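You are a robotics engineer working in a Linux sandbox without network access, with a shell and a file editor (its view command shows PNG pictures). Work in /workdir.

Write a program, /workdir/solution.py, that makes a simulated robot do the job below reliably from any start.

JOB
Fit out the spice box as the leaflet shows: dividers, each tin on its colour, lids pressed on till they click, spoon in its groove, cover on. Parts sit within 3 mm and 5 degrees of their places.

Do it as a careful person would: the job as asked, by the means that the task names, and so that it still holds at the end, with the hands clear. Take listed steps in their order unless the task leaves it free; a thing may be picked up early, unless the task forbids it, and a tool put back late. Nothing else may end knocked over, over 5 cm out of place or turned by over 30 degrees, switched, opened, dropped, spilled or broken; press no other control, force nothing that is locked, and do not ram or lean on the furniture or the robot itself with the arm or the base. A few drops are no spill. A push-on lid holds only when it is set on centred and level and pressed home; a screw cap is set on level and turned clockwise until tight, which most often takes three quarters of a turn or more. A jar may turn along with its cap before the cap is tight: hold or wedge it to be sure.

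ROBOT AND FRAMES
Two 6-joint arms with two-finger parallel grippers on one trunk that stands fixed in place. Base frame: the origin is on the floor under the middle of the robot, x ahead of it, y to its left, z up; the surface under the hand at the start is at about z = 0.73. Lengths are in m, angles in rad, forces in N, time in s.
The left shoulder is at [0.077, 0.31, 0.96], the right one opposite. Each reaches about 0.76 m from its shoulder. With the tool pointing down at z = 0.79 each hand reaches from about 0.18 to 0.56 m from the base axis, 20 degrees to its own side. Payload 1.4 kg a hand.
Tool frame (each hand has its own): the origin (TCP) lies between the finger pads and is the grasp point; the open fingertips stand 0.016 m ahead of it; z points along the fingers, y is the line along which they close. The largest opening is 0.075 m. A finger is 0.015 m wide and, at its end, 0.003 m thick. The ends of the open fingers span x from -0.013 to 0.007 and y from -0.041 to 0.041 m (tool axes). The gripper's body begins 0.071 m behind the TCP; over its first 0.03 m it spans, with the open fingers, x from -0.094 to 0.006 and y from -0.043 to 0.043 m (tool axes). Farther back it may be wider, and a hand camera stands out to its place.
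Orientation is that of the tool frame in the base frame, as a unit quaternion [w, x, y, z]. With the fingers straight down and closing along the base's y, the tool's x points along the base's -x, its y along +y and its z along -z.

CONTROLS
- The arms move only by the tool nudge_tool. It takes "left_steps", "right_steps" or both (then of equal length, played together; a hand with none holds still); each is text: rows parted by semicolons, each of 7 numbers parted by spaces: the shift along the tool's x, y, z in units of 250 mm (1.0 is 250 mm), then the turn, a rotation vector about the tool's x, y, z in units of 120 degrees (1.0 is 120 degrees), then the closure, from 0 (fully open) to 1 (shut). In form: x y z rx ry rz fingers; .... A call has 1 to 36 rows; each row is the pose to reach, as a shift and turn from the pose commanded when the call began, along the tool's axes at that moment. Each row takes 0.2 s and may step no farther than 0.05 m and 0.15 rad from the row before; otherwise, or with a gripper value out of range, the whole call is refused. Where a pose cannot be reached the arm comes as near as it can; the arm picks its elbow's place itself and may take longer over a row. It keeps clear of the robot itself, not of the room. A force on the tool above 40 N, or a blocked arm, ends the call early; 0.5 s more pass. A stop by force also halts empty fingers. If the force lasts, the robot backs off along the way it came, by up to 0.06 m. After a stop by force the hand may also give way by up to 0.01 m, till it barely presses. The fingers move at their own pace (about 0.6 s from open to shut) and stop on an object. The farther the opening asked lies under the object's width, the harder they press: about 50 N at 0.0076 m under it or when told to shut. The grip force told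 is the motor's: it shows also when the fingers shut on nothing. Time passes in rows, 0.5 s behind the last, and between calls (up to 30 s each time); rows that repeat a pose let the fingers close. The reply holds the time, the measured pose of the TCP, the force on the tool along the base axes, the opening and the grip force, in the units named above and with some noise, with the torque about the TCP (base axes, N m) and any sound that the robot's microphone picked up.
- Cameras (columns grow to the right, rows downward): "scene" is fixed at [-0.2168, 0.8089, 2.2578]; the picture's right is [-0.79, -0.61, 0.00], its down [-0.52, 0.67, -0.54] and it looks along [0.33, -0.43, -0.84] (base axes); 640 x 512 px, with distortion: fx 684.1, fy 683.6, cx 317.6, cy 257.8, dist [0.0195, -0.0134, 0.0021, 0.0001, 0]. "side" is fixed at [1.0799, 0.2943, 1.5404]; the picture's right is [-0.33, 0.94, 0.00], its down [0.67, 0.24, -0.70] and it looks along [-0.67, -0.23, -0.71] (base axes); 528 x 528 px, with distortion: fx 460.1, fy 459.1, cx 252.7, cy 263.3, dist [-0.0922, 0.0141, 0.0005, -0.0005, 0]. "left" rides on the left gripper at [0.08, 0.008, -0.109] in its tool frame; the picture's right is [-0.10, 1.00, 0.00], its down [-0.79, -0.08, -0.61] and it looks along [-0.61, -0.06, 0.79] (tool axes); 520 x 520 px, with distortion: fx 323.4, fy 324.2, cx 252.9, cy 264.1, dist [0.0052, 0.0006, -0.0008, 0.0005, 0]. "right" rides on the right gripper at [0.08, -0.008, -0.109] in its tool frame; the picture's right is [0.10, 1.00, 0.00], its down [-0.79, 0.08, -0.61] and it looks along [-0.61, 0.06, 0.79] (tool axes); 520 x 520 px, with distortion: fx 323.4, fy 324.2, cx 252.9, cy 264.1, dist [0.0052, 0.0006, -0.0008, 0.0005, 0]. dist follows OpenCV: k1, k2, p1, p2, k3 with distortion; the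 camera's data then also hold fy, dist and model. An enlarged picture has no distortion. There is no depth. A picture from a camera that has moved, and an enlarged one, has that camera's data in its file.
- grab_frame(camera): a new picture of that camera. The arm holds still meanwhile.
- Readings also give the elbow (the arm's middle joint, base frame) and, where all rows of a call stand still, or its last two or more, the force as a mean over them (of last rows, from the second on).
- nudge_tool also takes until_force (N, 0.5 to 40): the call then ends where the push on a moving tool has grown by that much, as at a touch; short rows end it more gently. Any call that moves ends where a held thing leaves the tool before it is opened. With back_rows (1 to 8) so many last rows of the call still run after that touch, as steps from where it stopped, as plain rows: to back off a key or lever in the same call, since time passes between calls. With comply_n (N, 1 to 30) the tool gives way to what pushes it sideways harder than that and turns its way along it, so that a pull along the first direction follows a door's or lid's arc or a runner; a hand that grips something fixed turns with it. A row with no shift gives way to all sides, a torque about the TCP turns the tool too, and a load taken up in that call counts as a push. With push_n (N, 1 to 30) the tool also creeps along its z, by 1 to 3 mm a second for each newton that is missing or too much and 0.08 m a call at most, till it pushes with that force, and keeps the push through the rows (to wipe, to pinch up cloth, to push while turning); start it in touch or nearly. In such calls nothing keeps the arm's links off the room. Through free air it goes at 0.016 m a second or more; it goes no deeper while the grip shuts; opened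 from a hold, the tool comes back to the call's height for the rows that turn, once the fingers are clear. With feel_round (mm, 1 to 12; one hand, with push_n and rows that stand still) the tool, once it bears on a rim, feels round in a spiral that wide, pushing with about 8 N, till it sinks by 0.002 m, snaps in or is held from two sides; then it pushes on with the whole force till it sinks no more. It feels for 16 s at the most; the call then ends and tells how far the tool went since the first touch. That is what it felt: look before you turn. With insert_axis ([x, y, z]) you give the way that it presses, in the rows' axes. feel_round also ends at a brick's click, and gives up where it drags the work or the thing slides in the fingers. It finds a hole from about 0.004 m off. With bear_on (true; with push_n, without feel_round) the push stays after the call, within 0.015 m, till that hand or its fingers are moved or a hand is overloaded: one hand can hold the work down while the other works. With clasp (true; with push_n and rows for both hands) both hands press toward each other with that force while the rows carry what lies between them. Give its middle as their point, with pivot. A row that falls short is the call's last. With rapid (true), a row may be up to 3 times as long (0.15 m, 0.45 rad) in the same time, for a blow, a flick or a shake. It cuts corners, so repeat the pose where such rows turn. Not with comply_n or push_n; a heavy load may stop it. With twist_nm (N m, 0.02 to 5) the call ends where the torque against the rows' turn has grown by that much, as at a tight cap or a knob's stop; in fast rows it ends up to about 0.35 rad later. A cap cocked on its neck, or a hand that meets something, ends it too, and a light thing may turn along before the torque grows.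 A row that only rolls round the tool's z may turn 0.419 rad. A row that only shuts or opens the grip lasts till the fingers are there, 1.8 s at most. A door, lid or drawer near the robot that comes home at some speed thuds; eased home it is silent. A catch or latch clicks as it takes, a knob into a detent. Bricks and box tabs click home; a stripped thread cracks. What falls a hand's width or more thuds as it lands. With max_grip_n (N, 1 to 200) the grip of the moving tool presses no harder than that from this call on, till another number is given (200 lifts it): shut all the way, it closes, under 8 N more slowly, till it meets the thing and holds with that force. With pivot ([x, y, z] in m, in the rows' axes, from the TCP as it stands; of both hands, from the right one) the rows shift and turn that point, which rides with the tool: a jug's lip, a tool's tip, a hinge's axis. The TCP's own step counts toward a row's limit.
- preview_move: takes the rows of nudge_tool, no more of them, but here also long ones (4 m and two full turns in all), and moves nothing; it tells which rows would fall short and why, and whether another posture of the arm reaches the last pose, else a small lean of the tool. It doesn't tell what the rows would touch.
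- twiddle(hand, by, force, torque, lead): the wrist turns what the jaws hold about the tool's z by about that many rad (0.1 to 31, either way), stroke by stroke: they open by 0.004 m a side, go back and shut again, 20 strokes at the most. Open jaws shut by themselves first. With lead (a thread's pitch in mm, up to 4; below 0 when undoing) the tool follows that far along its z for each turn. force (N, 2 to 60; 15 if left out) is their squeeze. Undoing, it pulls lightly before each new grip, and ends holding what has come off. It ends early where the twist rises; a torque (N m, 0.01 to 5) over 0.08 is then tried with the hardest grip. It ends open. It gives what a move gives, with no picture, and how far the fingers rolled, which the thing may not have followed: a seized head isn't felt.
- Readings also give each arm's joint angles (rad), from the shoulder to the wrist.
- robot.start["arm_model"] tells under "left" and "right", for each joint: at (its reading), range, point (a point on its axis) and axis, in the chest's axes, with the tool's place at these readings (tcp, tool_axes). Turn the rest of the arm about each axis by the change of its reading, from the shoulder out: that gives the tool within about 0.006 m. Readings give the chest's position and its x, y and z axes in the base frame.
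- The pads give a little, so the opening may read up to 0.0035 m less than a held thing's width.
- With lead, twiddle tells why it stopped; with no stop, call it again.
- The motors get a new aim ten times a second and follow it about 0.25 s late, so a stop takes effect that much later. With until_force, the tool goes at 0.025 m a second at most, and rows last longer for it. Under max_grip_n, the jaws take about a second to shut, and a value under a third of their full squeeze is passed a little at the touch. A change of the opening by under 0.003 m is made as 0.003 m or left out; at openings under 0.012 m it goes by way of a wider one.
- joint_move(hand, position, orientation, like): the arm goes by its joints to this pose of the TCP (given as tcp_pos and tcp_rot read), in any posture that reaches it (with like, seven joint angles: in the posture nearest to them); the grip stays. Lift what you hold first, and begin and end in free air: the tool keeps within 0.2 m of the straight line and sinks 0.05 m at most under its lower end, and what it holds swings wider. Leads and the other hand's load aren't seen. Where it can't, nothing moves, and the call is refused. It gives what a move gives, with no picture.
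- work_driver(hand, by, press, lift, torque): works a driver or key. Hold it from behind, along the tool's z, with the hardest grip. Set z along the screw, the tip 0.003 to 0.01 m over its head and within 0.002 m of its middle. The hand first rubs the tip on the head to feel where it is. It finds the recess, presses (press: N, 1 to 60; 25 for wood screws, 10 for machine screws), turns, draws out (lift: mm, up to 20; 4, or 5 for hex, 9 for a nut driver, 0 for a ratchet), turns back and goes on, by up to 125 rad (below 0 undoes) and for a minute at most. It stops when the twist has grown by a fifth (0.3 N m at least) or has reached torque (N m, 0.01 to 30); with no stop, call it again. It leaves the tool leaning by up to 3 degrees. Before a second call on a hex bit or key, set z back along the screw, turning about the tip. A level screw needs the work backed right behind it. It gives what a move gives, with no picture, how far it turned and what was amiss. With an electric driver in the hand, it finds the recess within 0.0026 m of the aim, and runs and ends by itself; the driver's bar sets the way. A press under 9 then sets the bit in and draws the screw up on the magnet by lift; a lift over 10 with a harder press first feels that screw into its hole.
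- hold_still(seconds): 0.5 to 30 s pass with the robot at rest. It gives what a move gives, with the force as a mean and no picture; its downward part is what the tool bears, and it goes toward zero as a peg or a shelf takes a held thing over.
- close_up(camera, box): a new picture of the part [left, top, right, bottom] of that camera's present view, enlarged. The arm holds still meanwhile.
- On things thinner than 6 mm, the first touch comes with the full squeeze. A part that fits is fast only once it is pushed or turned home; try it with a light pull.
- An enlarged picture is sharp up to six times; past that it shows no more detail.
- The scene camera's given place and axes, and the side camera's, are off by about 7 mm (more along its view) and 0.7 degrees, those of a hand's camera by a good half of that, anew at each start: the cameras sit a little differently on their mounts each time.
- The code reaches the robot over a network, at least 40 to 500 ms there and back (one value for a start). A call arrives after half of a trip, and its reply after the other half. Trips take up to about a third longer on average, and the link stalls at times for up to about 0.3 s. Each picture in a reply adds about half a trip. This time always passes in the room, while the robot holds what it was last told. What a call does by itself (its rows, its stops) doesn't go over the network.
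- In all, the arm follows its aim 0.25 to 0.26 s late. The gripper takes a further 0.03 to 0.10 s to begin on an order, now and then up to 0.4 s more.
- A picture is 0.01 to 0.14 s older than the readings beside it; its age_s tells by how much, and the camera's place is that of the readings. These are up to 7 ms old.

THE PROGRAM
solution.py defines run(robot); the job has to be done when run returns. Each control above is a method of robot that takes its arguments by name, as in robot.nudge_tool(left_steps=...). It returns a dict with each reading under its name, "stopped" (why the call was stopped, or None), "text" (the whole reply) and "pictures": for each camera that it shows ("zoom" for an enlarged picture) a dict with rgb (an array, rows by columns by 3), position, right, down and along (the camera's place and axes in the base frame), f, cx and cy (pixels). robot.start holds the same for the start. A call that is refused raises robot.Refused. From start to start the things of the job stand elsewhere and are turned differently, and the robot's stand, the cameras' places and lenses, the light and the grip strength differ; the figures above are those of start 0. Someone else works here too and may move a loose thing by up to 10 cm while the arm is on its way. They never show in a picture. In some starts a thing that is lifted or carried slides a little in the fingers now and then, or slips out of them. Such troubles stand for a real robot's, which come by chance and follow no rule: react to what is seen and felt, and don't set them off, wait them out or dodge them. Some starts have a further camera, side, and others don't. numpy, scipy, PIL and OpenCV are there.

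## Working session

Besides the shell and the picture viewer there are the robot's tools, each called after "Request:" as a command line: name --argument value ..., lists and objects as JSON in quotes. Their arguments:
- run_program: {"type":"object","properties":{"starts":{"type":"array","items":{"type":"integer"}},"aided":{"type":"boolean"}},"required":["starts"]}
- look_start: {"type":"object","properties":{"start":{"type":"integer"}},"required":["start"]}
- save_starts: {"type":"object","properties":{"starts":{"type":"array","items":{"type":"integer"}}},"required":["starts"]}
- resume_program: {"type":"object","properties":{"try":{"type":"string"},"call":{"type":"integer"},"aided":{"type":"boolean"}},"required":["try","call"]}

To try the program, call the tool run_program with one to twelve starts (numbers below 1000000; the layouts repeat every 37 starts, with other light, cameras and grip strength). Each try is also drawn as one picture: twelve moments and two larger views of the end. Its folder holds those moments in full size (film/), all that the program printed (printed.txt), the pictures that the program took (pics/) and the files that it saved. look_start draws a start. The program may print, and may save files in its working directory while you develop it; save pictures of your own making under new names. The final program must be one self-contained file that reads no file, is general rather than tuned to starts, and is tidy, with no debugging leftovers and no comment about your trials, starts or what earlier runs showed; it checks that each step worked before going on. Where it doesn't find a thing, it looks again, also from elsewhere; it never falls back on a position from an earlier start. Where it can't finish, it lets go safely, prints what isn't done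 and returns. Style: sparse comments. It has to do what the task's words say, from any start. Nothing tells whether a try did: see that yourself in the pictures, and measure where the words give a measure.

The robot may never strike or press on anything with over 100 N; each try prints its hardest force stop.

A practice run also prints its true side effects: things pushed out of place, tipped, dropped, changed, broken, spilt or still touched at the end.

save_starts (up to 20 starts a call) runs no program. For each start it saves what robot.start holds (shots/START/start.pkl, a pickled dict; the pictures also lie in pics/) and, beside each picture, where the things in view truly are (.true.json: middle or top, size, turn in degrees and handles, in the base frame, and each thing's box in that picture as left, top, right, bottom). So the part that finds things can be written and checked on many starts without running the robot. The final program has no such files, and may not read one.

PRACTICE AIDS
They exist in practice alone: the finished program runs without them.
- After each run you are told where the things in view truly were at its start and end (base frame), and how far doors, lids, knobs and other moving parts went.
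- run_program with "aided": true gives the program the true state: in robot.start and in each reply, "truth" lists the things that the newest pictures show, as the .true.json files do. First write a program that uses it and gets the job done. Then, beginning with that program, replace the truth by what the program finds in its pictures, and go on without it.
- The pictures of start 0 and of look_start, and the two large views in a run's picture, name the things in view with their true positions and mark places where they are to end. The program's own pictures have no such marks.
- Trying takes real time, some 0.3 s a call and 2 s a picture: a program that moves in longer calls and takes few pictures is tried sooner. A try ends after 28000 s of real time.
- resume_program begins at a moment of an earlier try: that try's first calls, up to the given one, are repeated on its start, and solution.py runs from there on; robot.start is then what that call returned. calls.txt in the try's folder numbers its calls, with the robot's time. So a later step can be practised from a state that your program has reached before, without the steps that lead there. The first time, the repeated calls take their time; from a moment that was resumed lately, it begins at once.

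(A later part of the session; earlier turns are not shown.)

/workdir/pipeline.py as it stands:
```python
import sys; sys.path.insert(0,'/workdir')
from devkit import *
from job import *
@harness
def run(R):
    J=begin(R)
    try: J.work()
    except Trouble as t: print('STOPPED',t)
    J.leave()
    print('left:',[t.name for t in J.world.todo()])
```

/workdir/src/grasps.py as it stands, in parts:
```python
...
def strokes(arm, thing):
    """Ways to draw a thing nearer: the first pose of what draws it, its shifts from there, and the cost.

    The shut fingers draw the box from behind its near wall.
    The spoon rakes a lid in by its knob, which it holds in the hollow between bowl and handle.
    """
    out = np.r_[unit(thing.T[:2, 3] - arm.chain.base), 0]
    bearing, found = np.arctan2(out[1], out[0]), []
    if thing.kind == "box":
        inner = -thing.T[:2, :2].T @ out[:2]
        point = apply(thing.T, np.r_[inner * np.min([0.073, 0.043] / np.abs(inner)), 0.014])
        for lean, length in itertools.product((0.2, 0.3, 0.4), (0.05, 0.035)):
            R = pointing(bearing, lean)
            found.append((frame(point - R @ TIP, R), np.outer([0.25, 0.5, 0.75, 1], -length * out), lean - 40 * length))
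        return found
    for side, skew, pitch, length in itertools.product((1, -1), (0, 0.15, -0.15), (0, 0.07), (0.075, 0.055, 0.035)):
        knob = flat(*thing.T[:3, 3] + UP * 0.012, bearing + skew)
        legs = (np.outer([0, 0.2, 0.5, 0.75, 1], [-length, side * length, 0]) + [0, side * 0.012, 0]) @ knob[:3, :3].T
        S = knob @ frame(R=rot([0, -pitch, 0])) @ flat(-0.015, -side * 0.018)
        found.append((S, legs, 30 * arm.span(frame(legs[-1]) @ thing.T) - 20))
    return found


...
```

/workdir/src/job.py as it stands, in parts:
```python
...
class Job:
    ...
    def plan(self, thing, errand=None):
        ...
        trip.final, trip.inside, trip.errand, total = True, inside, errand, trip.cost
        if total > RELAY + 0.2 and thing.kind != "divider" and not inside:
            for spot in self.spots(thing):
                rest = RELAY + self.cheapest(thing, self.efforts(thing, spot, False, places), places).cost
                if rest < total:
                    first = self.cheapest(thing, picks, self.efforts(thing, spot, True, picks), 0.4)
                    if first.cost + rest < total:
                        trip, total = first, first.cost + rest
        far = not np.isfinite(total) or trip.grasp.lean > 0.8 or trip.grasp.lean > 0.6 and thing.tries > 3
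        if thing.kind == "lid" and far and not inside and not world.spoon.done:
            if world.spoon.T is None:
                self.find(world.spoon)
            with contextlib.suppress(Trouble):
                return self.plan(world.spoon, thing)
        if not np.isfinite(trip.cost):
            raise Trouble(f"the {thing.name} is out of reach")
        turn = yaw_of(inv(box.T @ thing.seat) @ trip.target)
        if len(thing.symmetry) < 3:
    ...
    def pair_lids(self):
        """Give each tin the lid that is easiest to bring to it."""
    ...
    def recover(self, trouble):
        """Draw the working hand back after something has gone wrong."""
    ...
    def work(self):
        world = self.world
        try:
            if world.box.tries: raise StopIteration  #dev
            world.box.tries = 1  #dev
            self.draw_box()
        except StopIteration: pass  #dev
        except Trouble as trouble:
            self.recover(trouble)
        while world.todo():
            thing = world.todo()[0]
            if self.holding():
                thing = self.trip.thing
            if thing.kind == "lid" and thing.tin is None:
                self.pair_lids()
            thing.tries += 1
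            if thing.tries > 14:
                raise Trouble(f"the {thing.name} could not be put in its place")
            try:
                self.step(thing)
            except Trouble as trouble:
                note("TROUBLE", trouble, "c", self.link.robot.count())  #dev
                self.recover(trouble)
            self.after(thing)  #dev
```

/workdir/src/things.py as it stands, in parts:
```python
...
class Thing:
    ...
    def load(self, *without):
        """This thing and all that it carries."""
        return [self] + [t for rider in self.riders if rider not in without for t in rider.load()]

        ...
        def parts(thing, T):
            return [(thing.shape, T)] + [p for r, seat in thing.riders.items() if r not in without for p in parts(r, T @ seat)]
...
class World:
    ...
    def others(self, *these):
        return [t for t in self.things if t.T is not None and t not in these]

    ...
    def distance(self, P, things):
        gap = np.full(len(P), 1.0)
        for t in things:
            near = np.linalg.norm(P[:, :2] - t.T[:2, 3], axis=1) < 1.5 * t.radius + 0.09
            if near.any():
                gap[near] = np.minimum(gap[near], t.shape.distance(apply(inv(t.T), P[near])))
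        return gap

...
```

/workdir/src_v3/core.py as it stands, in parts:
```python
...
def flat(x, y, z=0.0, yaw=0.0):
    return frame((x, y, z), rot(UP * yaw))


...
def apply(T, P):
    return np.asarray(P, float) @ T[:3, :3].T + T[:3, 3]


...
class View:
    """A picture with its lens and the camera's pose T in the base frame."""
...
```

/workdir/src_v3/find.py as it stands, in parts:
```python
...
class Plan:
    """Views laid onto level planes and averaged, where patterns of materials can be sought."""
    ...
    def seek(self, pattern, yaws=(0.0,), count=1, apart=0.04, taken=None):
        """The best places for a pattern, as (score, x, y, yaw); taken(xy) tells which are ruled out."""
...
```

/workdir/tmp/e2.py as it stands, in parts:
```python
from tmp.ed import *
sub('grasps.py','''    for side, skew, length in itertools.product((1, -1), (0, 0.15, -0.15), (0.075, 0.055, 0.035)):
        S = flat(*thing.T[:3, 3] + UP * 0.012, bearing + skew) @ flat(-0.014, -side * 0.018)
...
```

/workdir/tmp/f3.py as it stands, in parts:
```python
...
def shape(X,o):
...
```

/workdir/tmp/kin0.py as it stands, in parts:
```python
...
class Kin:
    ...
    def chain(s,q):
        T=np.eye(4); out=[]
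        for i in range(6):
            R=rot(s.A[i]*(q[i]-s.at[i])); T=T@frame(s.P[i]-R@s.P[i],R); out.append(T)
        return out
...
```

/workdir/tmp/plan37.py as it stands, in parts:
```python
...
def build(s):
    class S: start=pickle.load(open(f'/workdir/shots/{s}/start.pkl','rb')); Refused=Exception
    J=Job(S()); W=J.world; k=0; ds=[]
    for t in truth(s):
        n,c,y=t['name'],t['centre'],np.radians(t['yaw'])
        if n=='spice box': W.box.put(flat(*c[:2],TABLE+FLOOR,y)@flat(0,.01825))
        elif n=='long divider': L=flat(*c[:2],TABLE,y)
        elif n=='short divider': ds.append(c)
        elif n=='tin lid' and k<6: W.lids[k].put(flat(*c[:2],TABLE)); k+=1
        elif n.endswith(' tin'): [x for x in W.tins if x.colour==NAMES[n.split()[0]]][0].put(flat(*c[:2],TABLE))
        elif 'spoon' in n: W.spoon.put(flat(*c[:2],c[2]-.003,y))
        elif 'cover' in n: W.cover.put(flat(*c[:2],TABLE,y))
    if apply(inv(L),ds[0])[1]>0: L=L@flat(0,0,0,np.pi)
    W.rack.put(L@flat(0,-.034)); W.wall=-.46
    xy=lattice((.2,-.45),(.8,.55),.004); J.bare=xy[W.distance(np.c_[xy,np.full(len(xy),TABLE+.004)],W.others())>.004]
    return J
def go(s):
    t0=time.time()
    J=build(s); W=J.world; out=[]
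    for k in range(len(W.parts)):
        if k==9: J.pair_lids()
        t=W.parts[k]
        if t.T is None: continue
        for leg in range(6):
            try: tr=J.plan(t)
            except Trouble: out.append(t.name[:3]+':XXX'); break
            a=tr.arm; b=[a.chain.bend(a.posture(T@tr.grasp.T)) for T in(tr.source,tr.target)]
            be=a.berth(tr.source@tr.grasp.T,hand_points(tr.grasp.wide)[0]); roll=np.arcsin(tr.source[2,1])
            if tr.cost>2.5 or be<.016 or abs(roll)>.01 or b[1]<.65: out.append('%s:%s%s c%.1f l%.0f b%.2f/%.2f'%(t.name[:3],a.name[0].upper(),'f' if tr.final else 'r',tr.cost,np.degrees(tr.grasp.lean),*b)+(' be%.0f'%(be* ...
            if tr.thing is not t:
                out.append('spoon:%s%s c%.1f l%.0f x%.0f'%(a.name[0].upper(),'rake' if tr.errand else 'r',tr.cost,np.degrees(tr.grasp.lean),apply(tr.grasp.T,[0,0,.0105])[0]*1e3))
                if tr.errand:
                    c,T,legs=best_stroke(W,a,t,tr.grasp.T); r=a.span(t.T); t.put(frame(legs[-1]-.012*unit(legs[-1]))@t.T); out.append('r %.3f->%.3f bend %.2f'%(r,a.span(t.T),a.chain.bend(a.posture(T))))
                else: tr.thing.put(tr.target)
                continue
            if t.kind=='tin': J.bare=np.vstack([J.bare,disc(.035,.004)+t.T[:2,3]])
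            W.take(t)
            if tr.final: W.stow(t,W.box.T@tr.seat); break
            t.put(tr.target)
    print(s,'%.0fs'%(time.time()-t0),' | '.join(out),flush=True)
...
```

View /workdir/shots/23/pics/000_scene.png

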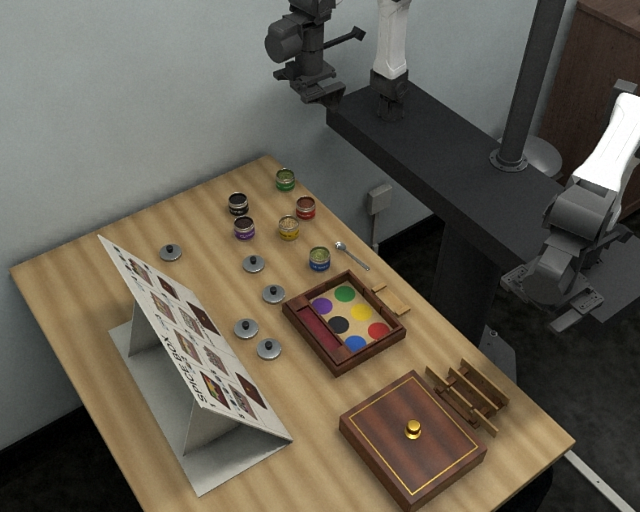

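```bash
cd /workdir && cat src/find.py | sed -n 1,107p; sed -n 100,146p src/core.py; ls shots | tr '\n' ' '
```

```text
from shapes import *  #dev

AREA = (0.12, 0.86, -0.52, 0.62)


def patch(x0, x1, y0, y1, step):
    return lattice((x0, y0), (x1, y1), step)


def disc(r1, step, r0=0.0):
    P = patch(-r1, r1, -r1, r1, step)
    return P[(np.hypot(*P.T) <= r1 * 1.01) & (np.hypot(*P.T) >= r0)]


class Plan:
    """Views laid onto level planes and averaged, where patterns of materials can be sought."""

    def __init__(self, views, area=AREA, cell=0.004, edge=0.19):
        self.views, self.cell, self.edge = views, cell, int(edge / cell) + 1
        xs, ys = (np.arange(a - self.edge * cell, b + self.edge * cell, cell) for a, b in (area[:2], area[2:]))
        self.xy = np.stack(np.meshgrid(xs, ys, indexing="ij"), -1)
        self.planes, self.layers = {}, {}

    def plane(self, view, height, radius=0):
        """The cells that a view sees at this height, their pixels and their weights."""
        P = np.insert(self.xy.reshape(-1, 2), 2, TABLE + height, 1)
        level = unit(view.T[:3, 3] - P) * [1, 1, 0]
        X = apply(inv(view.T), P + radius * unit(level))
        uv = view.pixels(X)
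        cells = np.flatnonzero(view.clear(uv) & (X[:, 2] > 0.03))
        weight = np.clip(0.4 / np.linalg.norm(X[cells], axis=1), 0, 1) ** 2
        if radius:
            weight *= np.clip(3 * np.linalg.norm(level[cells], axis=1) - 0.6, 0, 1)
        return cells.astype(np.int32), (np.rint(uv[cells]) @ [1, view.w]).astype(np.int32), weight.astype(np.float32)

    def layer(self, material, z):
        """How like the material things look at height z; at (z, r), on the near side of an upright drum."""
        if z not in self.planes:
            self.planes[z] = [self.plane(view, *np.atleast_1d(z)) for view in self.views]
        if (material, z) not in self.layers:
            total, seen = (np.full(self.xy.size // 2, prior, np.float32) for prior in (0.015, 0.05))
            for view, (cells, pixels, weight) in zip(self.views, self.planes[z]):
                total[cells] += weight * likeness(view, material, pixels)
                seen[cells] += weight
            self.layers[material, z] = (total / seen).reshape(self.xy.shape[:2])
        return self.layers[material, z]

    def scores(self, pattern, yaw=0.0):
        b, (n, m) = self.edge, self.xy.shape[:2]
        score = np.ones((n - 2 * b, m - 2 * b), np.float32)
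        for material, z, points, weight in pattern:
            layer, total = self.layer(material, z), np.zeros_like(score)
            for i, j in np.rint(points @ rot(UP * yaw)[:2, :2].T / self.cell).astype(int):
                total += layer[b + i:n - b + i, b + j:m - b + j]
            score *= (total / len(points) * 0.95 + 0.05) ** weight
        return score

    def bare(self):
        """The places where the table shows nothing but its wood."""
        return self.xy[self.layer("bare", 0.0) > 0.55]

    def seek(self, pattern, yaws=(0.0,), count=1, apart=0.04, taken=None):
        """The best places for a pattern, as (score, x, y, yaw); taken(xy) tells which are ruled out."""
        stack = np.array([self.scores(pattern, yaw) for yaw in yaws])
        best, turn, found = stack.max(0), stack.argmax(0), []
        xy = self.xy[self.edge:-self.edge, self.edge:-self.edge]
        if taken:
            best[taken(xy.reshape(-1, 2)).reshape(best.shape)] = -9
        for _ in range(count):
            at = np.unravel_index(np.argmax(best), best.shape)
            found.append((float(best[at]), *xy[at], yaws[turn[at]]))
            best[np.linalg.norm(xy - xy[at], axis=2) < apart] = -9
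        return found


def bars(half, ys, step=0.008):
    return np.vstack([patch(-half, half, y, y, step) for y in ys])


def border(x, y, step):
    return np.vstack([bars(x, (-y, y), step), bars(y, (-x, x), step)[:, ::-1]])


BOX_PATTERN = ([(colour, FLOOR, disc(0.014, 0.014) + at, 0.08) for colour, at in SPOTS.items()]
               + [("felt", 0.028, bars(0.05, (-0.085, -0.073), 0.012), 0.25),
                  ("brown", 0.034, border(0.093, 0.0815, 0.015) - [0, 0.0185], 0.27)])
FRAME_PATTERN = [("felt", 0.028, bars(0.05, (-0.085, -0.073), 0.012), 0.35),
                 ("brown", 0.034, border(0.093, 0.0815, 0.015) - [0, 0.0185], 0.4),
                 ("table", 0.03, border(0.125, 0.113, 0.03) - [0, 0.0185], 0.25)]
LID_PATTERN = [("steel", 0.008, disc(0.02, 0.004, 0.014), 0.5), ("knob", 0.018, disc(0.004, 0.004), 0.3),
               ("table", 0.008, disc(0.04, 0.008, 0.033), 0.2)]
RACK_PATTERN = [("brown", 0.008, bars(0.048, [-0.017]), 0.25), ("brown", 0.008, bars(0.048, [0.017]), 0.25),
                ("table", 0.028, bars(0.048, (-0.034, 0, 0.034)), 0.2), ("table", 0.008, border(0.072, 0.068, 0.016), 0.3)]
COVER_PATTERN = [("brown", 0.051, border(0.094, 0.082, 0.024), 0.4), ("brass", 0.064, disc(0.006, 0.004), 0.3),
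                 ("table", 0.051, border(0.108, 0.098, 0.024), 0.3)]
SPOON_PATTERN = [("steel", 0.008, patch(-0.048, 0.02, 0, 0, 0.004), 0.3), ("steel", 0.008, disc(0.007, 0.004) + [0.038, 0], 0.3),
                 ("table", 0.008, patch(-0.048, 0.016, 0.014, 0.014, 0.008), 0.2),
                 ("table", 0.008, patch(-0.048, 0.016, -0.014, -0.014, 0.008), 0.2)]
LEAFLET_PATTERN = [("paper", 0.012, patch(0.007, 0.007, -0.2, 0.2, 0.016), 0.3),
                   ("paper", 0.05, np.array([[0.029, y] for y in (-0.195, -0.17, -0.03, 0.025, 0.17, 0.195)]), 0.3),
                   ("table", 0.0, patch(-0.008, -0.008, -0.2, 0.2, 0.016), 0.2),
                   ("table", 0.012, np.array([[x, y] for x in (0, 0.016) for y in (-0.23, 0.23)]), 0.2)]


def tin_pattern(colour):
    return [(FILLINGS[colour], 0.035, disc(0.012, 0.004), 0.4), (colour, (0.019, 0.0237), disc(0.004, 0.004), 0.4),
            ("table", 0.035, disc(0.048, 0.008, 0.04), 0.2)]
        self.tones = None

    def pixels(self, Pc):
        """Pixels of points given in the camera's frame."""
        xy = Pc[..., :2] / np.maximum(Pc[..., 2:], 1e-4)
        if self.dist.any():
            k1, k2, p1, p2, k3 = self.dist
            x, y = xy[..., 0], xy[..., 1]
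            r2 = np.minimum(x * x + y * y, 2.0)
            s = 1 + r2 * (k1 + r2 * (k2 + r2 * k3))
            xy = np.stack([x * s + 2 * p1 * x * y + p2 * (r2 + 2 * x * x),
                           y * s + p1 * (r2 + 2 * y * y) + 2 * p2 * x * y], -1)
        return xy * self.f + self.c

    def project(self, P):
        return self.pixels(apply(inv(self.T), P))

    def bearings(self, uv):
        uv = np.asarray(uv, float)
        xy = (uv - self.c) / self.f
        for _ in range(6 if self.dist.any() else 0):
            xy = xy + (uv - self.pixels(np.concatenate([xy, np.ones_like(xy[..., :1])], -1))) / self.f
        return np.concatenate([xy, np.ones_like(xy[..., :1])], -1)

    def on_plane(self, uv, z):
        d = self.bearings(uv) @ self.T[:3, :3].T
        return self.T[:3, 3] + d * (z - self.T[2, 3]) / np.minimum(d[..., 2:], -1e-3)

    def clear(self, uv):
        """Which pixels lie in the picture and not behind the gripper."""
        u, v = np.clip(uv[..., 0], 0, self.w - 1).astype(int), np.clip(uv[..., 1], 0, self.h - 1).astype(int)
        return (u > 1) & (u < self.w - 3) & (v > 1) & (v < self.h - 3) & (self.blocked[v, u] == 0)

    def block(self, P, margin):
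        """Mark the hull of these points as hidden."""
        hull = cv2.convexHull(np.clip(self.project(P), -1e4, 1e4).astype(np.int32))
        cv2.fillConvexPoly(self.blocked, hull, 1)
        cv2.polylines(self.blocked, [hull], True, 1, int(self.f[0] * margin))

    def sample(self, uv, img=None):
        img = self.img if img is None else img
        uv = np.asarray(uv, np.float32)
        n = uv.size // 2
        grid = np.zeros((max(1, -(-n // 1024)) * 1024, 2), np.float32)
        grid[:n] = uv.reshape(-1, 2)
        out = cv2.remap(img, grid.reshape(-1, 1024, 2), None, cv2.INTER_LINEAR, borderMode=cv2.BORDER_REPLICATE)
        return out.reshape((-1,) + img.shape[2:])[:n].reshape(uv.shape[:-1] + img.shape[2:])
0 1 10 11 12 13 14 15 16 17 18 19 2 20 21 22 23 24 25 26 27 28 29 3 30 31 32 33 34 35 36 37 38 39 4 5 6 7 8 9 
```

```bash
cd /workdir && cat > tmp/lids37.py <<'E'
from tmp.plan37 import *
out={}
for s in range(37):
    J=build(s); W=J.world; st=pickle.load(open(f'/workdir/shots/{s}/start.pkl','rb'))
    v=View(st['pictures']['scene']); v.blocked=np.zeros(v.img.shape[:2],np.uint8)
    P=Plan([v]*30,(0.2,0.9,-0.5,0.6))
    known=np.array([l.T[:2,3] for l in W.lids if l.T is not None])
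    c=np.array([p[:3] for p in P.seek(LID_PATTERN,count=12,apart=.04)])
    d=known[:,None]-c[None,:,1:]; k=np.linalg.norm(d,axis=2).argmin(1); off=np.median(d[np.arange(len(known)),k],0)
    rest=[(sc,p+off) for sc,*p in [(a[0],a[1],a[2]) for a in c] for p in [np.array(p)] if np.linalg.norm(known-p-off,axis=1).min()>.03 and W.distance(np.r_[p+off,TABLE+.004][None],W.others())[0]>.012]
    rest=rest[:6-len(known)]; out[s]=[p for _,p in rest]
    print(s,len(known),np.round(off*1e3),['%.2f'%c[i,0] for i in k],[('%.2f'%sc,'%.3f'%min(np.linalg.norm(p-a.chain.base) for a in J.arms)) for sc,p in rest],flush=True)
pickle.dump(out,open('/workdir/tmp/lids37.pkl','wb'))
E
time ./py tmp/lids37.py
```

```text
0 4 [-12.  -4.] ['0.95', '0.96', '0.88', '0.91'] [('0.92', '0.565'), ('0.82', '0.477')]
1 4 [ 2. -5.] ['0.89', '0.80', '0.80', '0.92'] [('0.89', '0.490'), ('0.83', '0.539')]
2 4 [8. 1.] ['0.85', '0.87', '0.86', '0.89'] [('0.88', '0.366'), ('0.84', '0.553')]
3 4 [3. 8.] ['0.88', '0.96', '0.99', '0.87'] [('0.96', '0.635'), ('0.92', '0.595')]
4 4 [10. -2.] ['0.91', '0.87', '0.85', '0.89'] [('0.86', '0.669'), ('0.86', '0.503')]
5 4 [-10.  12.] ['0.87', '0.78', '0.87', '0.89'] [('0.89', '0.522'), ('0.81', '0.461')]
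6 4 [-2.  3.] ['0.97', '0.93', '0.92', '0.96'] [('0.95', '0.433'), ('0.90', '0.487')]
7 4 [-13. -10.] ['0.97', '0.92', '0.96', '0.95'] [('0.94', '0.431'), ('0.91', '0.366')]
8 4 [12. -8.] ['0.95', '0.93', '0.95', '0.94'] [('0.98', '0.558'), ('0.89', '0.423')]
9 4 [-10. -12.] ['0.91', '0.91', '0.89', '0.85'] [('0.92', '0.452'), ('0.91', '0.551')]
10 4 [6. 9.] ['0.93', '0.89', '0.87', '0.98'] [('0.91', '0.613'), ('0.86', '0.553')]
11 4 [-8. 22.] ['0.93', '0.94', '0.91', '0.86'] [('0.93', '0.513'), ('0.91', '0.634')]
12 4 [14. -2.] ['0.90', '0.90', '0.85', '0.82'] [('0.89', '0.438'), ('0.63', '0.696')]
13 4 [1. 4.] ['0.97', '0.91', '0.95', '0.86'] [('0.94', '0.555'), ('0.76', '0.333')]
14 4 [ 12. -25.] ['0.85', '0.84', '0.69', '0.86'] [('0.80', '0.468'), ('0.74', '0.544')]
15 4 [19.  7.] ['0.91', '0.93', '0.94', '0.93'] [('0.92', '0.549'), ('0.87', '0.362')]
16 4 [-1. -7.] ['0.91', '0.99', '0.99', '0.81'] [('0.98', '0.538'), ('0.95', '0.625')]
17 4 [ 10. -14.] ['0.90', '0.88', '0.86', '0.90'] [('0.90', '0.538'), ('0.89', '0.438')]
18 4 [-3.  5.] ['0.87', '0.82', '0.81', '0.89'] [('0.87', '0.652'), ('0.86', '0.555')]
19 4 [-41.  -5.] ['0.97', '0.80', '0.85', '0.97'] [('0.95', '0.419'), ('0.93', '0.396')]
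20 4 [-1.  7.] ['0.82', '0.72', '0.82', '0.89'] [('0.92', '0.509'), ('0.81', '0.504')]
21 4 [11. -2.] ['0.90', '0.99', '0.59', '0.98'] [('0.99', '0.469'), ('0.93', '0.625')]
22 4 [32. 20.] ['0.75', '0.85', '0.82', '0.85'] [('0.89', '0.514'), ('0.70', '0.817')]
23 4 [-10.   2.] ['0.94', '0.96', '0.90', '0.96'] [('0.92', '0.515'), ('0.90', '0.635')]
24 4 [-18.   1.] ['0.77', '0.80', '0.73', '0.76'] [('0.78', '0.540'), ('0.64', '0.676')]
25 4 [-5. -1.] ['0.82', '0.98', '0.89', '0.74'] [('0.93', '0.542'), ('0.85', '0.420')]
26 4 [ 4. -3.] ['0.81', '0.85', '0.88', '0.87'] [('0.89', '0.516'), ('0.85', '0.426')]
27 4 [-2. 15.] ['0.95', '0.89', '0.98', '0.98'] [('0.91', '0.363'), ('0.71', '0.256')]
28 4 [-0.  6.] ['0.99', '0.97', '0.70', '0.85'] [('0.97', '0.439'), ('0.96', '0.501')]
29 4 [1. 5.] ['0.94', '0.87', '0.96', '0.82'] [('0.85', '0.517'), ('0.75', '0.631')]
30 4 [-3. -8.] ['0.97', '0.96', '0.98', '0.98'] [('0.93', '0.528'), ('0.79', '0.584')]
31 4 [12. -0.] ['0.97', '0.95', '0.86', '0.97'] [('0.96', '0.395'), ('0.79', '0.233')]
32 4 [-12.  34.] ['0.55', '0.83', '0.67', '0.89'] [('0.89', '0.616'), ('0.88', '0.484')]
33 4 [18.  0.] ['0.92', '0.96', '0.95', '0.98'] [('0.99', '0.608'), ('0.96', '0.503')]
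34 4 [ -6. -10.] ['0.93', '0.95', '0.96', '0.88'] [('0.95', '0.658'), ('0.95', '0.539')]
35 4 [9. 1.] ['0.78', '0.68', '0.67', '0.75'] [('0.86', '0.518'), ('0.63', '0.622')]
36 4 [ 7. -7.] ['0.87', '0.73', '0.88', '0.98'] [('0.96', '0.503'), ('0.87', '0.621')]
real	0m54.037s
user	1m33.946s
sys	0m0.216s
```

```bash
cd /workdir && ./py - <<'E'
s=open('/workdir/tmp/plan37.py').read()
s=s.replace("    if apply(inv(L),ds[0])","""    for p in pickle.load(open('/workdir/tmp/lids37.pkl','rb')).get(s,[]):
        if k<6: W.lids[k].put(flat(*p,TABLE)); k+=1
    if apply(inv(L),ds[0])""")
s=s.replace("except Trouble: out.append(t.name[:3]+':XXX'); break","except Trouble: out.append(t.name[:3]+':XXX %.2f,%.2f'%tuple(t.T[:2,3])); break")
s=s.replace("if tr.cost>2.5 or","if tr.thing is t and tr.cost>3.5 or").replace("be<.016 or abs(roll)>.01 or b[1]<.65","be<.008 or tr.thing is t and b[1]<.65")
open('/workdir/tmp/plan37.py','w').write(s)
E
(./py tmp/plan37.py $(seq 0 2 36) > tmp/p0.txt 2>&1 & ./py tmp/plan37.py $(seq 1 2 35) > tmp/p1.txt 2>&1; wait); sort -n tmp/p0.txt tmp/p1.txt
```

```text
Still running in the background as job /tmp/bash_jobs.1000/659c4e0c1a4d (pid 16082).
```

```bash
cd /workdir && sort -n tmp/p0.txt tmp/p1.txt
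```

```text
0 25s 
1 27s 
2 24s 
3 23s 
4 38s spoon:Lr c0.2 l0 x5 | spoon:Rrake c2.4 l40 x-46 | r 0.669->0.594 bend 1.03
5 29s 
6 29s 
7 26s 
8 28s lon:Lf c11.9 l35 b1.42/0.49 | red:Lf c4.0 l35 b2.35/0.65 | blu:Rr c4.5 l50 b0.53/1.83 | lid:Lf c4.2 l40 b2.45/0.85
9 28s 
10 27s 
11 32s lon:Lf c3.6 l20 b1.63/0.64 | red:Rf c4.4 l40 b2.10/0.76 | spoon:Lr c0.1 l0 x5 | spoon:Rrake c4.1 l40 x-46 | r 0.715->0.641 bend 0.56 | spoon:Rrake c7.4 l46 x-46 | r 0.735->0.661 bend 0.55 | lid:Rf c6.6 l45 b0.60/0.98
12 38s lid:XXX 0.73,0.13
13 33s spoon:Lr c0.1 l0 x5 | spoon:Rrake c7.6 l46 x-46 | r 0.738->0.664 bend 0.51
14 28s cov:Lf c3.7 l30 b0.51/1.45
15 33s 
16 35s 
17 30s 
18 33s sho:XXX 0.40,0.36 | pur:Rr c5.1 l55 b0.61/2.26
19 24s 
20 28s 
21 33s 
22 36s lid:XXX 0.83,-0.02
23 41s lid:XXX 0.66,0.04 | spoon:Lr c0.2 l10 x5 | spoon:Rrake c2.6 l40 x-46 | r 0.667->0.593 bend 0.90 | spoon:Rrake c5.5 l40 x-46 | r 0.731->0.669 bend 0.40 | spoon:Rrake c2.4 l40 x-46 | r 0.669->0.594 bend 1.03
24 27s lid:XXX 0.73,0.35
25 40s spoon:Lr c0.6 l10 x15 | spoon:Rrake c3.0 l40 x-46 | r 0.670->0.596 bend 1.01
26 38s 
27 31s spoon:Rrake c2.7 l40 x-46 | r 0.674->0.600 bend 0.99
28 28s 
29 34s 
30 31s 
31 35s 
32 40s spoon:Lr c0.1 l0 x5 | spoon:Rrake c2.5 l40 x-46 | r 0.671->0.596 bend 1.01
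33 41s 
34 40s 
35 36s lid:Lf c3.6 l35 b0.51/1.50
36 35s 
```

```bash
cd /workdir && cat > tmp/e3.py <<'E'
from tmp.ed import *
sub('job.py','''        far = not np.isfinite(total) or trip.grasp.lean > 0.8 or trip.grasp.lean > 0.6 and thing.tries > 3
''','''        far = not np.isfinite(total) or trip.grasp.lean > 0.6 and thing.tries > 3
''')
sub('grasps.py','(0, 0.15, -0.15), (0, 0.07)','(0, 0.15, -0.15, 0.35, -0.35), (0, 0.07)')
sub('job.py','''                self.recover(trouble)
            self.after''','''                self.recover(trouble)
                if thing.kind == "lid" and self.trip is None:
                    world.parts[9:15] = sorted(world.parts[9:15], key=lambda lid: lid is thing)
            self.after''')
s=open('/workdir/tmp/plan37.py').read()
s=s.replace("""    for k in range(len(W.parts)):
        if k==9: J.pair_lids()
        t=W.parts[k]
        if t.T is None: continue
""","""    for k in range(30):
        if k==9: J.pair_lids()
        todo=[t for t in W.todo() if t.T is not None]
        if not todo: break
        t=todo[0]; t.tries+=1; t.done=True
""").replace("tuple(t.T[:2,3])); break","tuple(t.T[:2,3])); t.done=t.tries>1 or t.kind!='lid'; W.parts[9:15]=sorted(W.parts[9:15],key=lambda l:l is t); break")
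open('/workdir/tmp/plan37.py','w').write(s)
E
./py tmp/e3.py; ./py tmp/plan37.py 4 11 & ./py tmp/plan37.py 23; wait
```

```text
4 44s lid:Rr c3.6 l50 b0.71/1.82
23 56s lid:XXX 0.66,0.04 | lid:Rr c3.6 l50 b0.71/1.82 | spoon:Lr c0.2 l10 x5 | spoon:Rrake c5.5 l40 x-46 | r 0.731->0.669 bend 0.40 | lid:Rr c3.6 l50 b0.70/1.78 | spoon:Rrake c4.9 l40 x-46 | r 0.689->0.660 bend 0.69
11 38s lon:Lf c3.6 l20 b1.63/0.64 | red:Rf c4.4 l40 b2.10/0.76 | spoon:Lr c0.1 l0 x5 | spoon:Rrake c4.1 l40 x-46 | r 0.715->0.641 bend 0.56 | spoon:Rrake c7.4 l46 x-46 | r 0.735->0.661 bend 0.55 | lid:Rf c6.6 l45 b0.60/0.98
```

```bash
cd /workdir && cp pipeline.py solution.py && time ./py dry.py 0 2>&1 | tail -8 | cut -c1-300
```

```text
0 STOPPED the cover could not be put in its place
left: ['cover']
lon:Lf5 sho:Lf20 sho:Lf15 red:Rr5 red:Lf25 yel:Lf20 gre:Lf20 blu:Lf15 bla:Rr5 bla:Lf10 pur:Rr5 pur:Lf10 lid:Rr5 lid:Lf5 lid:Lf15 lid:Rr10 lid:Lf25 lid:Lf30 lid:Rr25 lid:Lf20 lid:Rr40 lid:Lf20 spo:Lf0 spo:Li0 cov:Lf0 cov:Lf0 cov:Lf0 cov:Lf0 cov:Lf0 cov:Lf0 cov:Lf0 cov:Lf0 cov:Lf0 cov:Lf0 cov:Lf0 cov:
real	1m5.677s
user	1m5.649s
sys	0m0.192s
```

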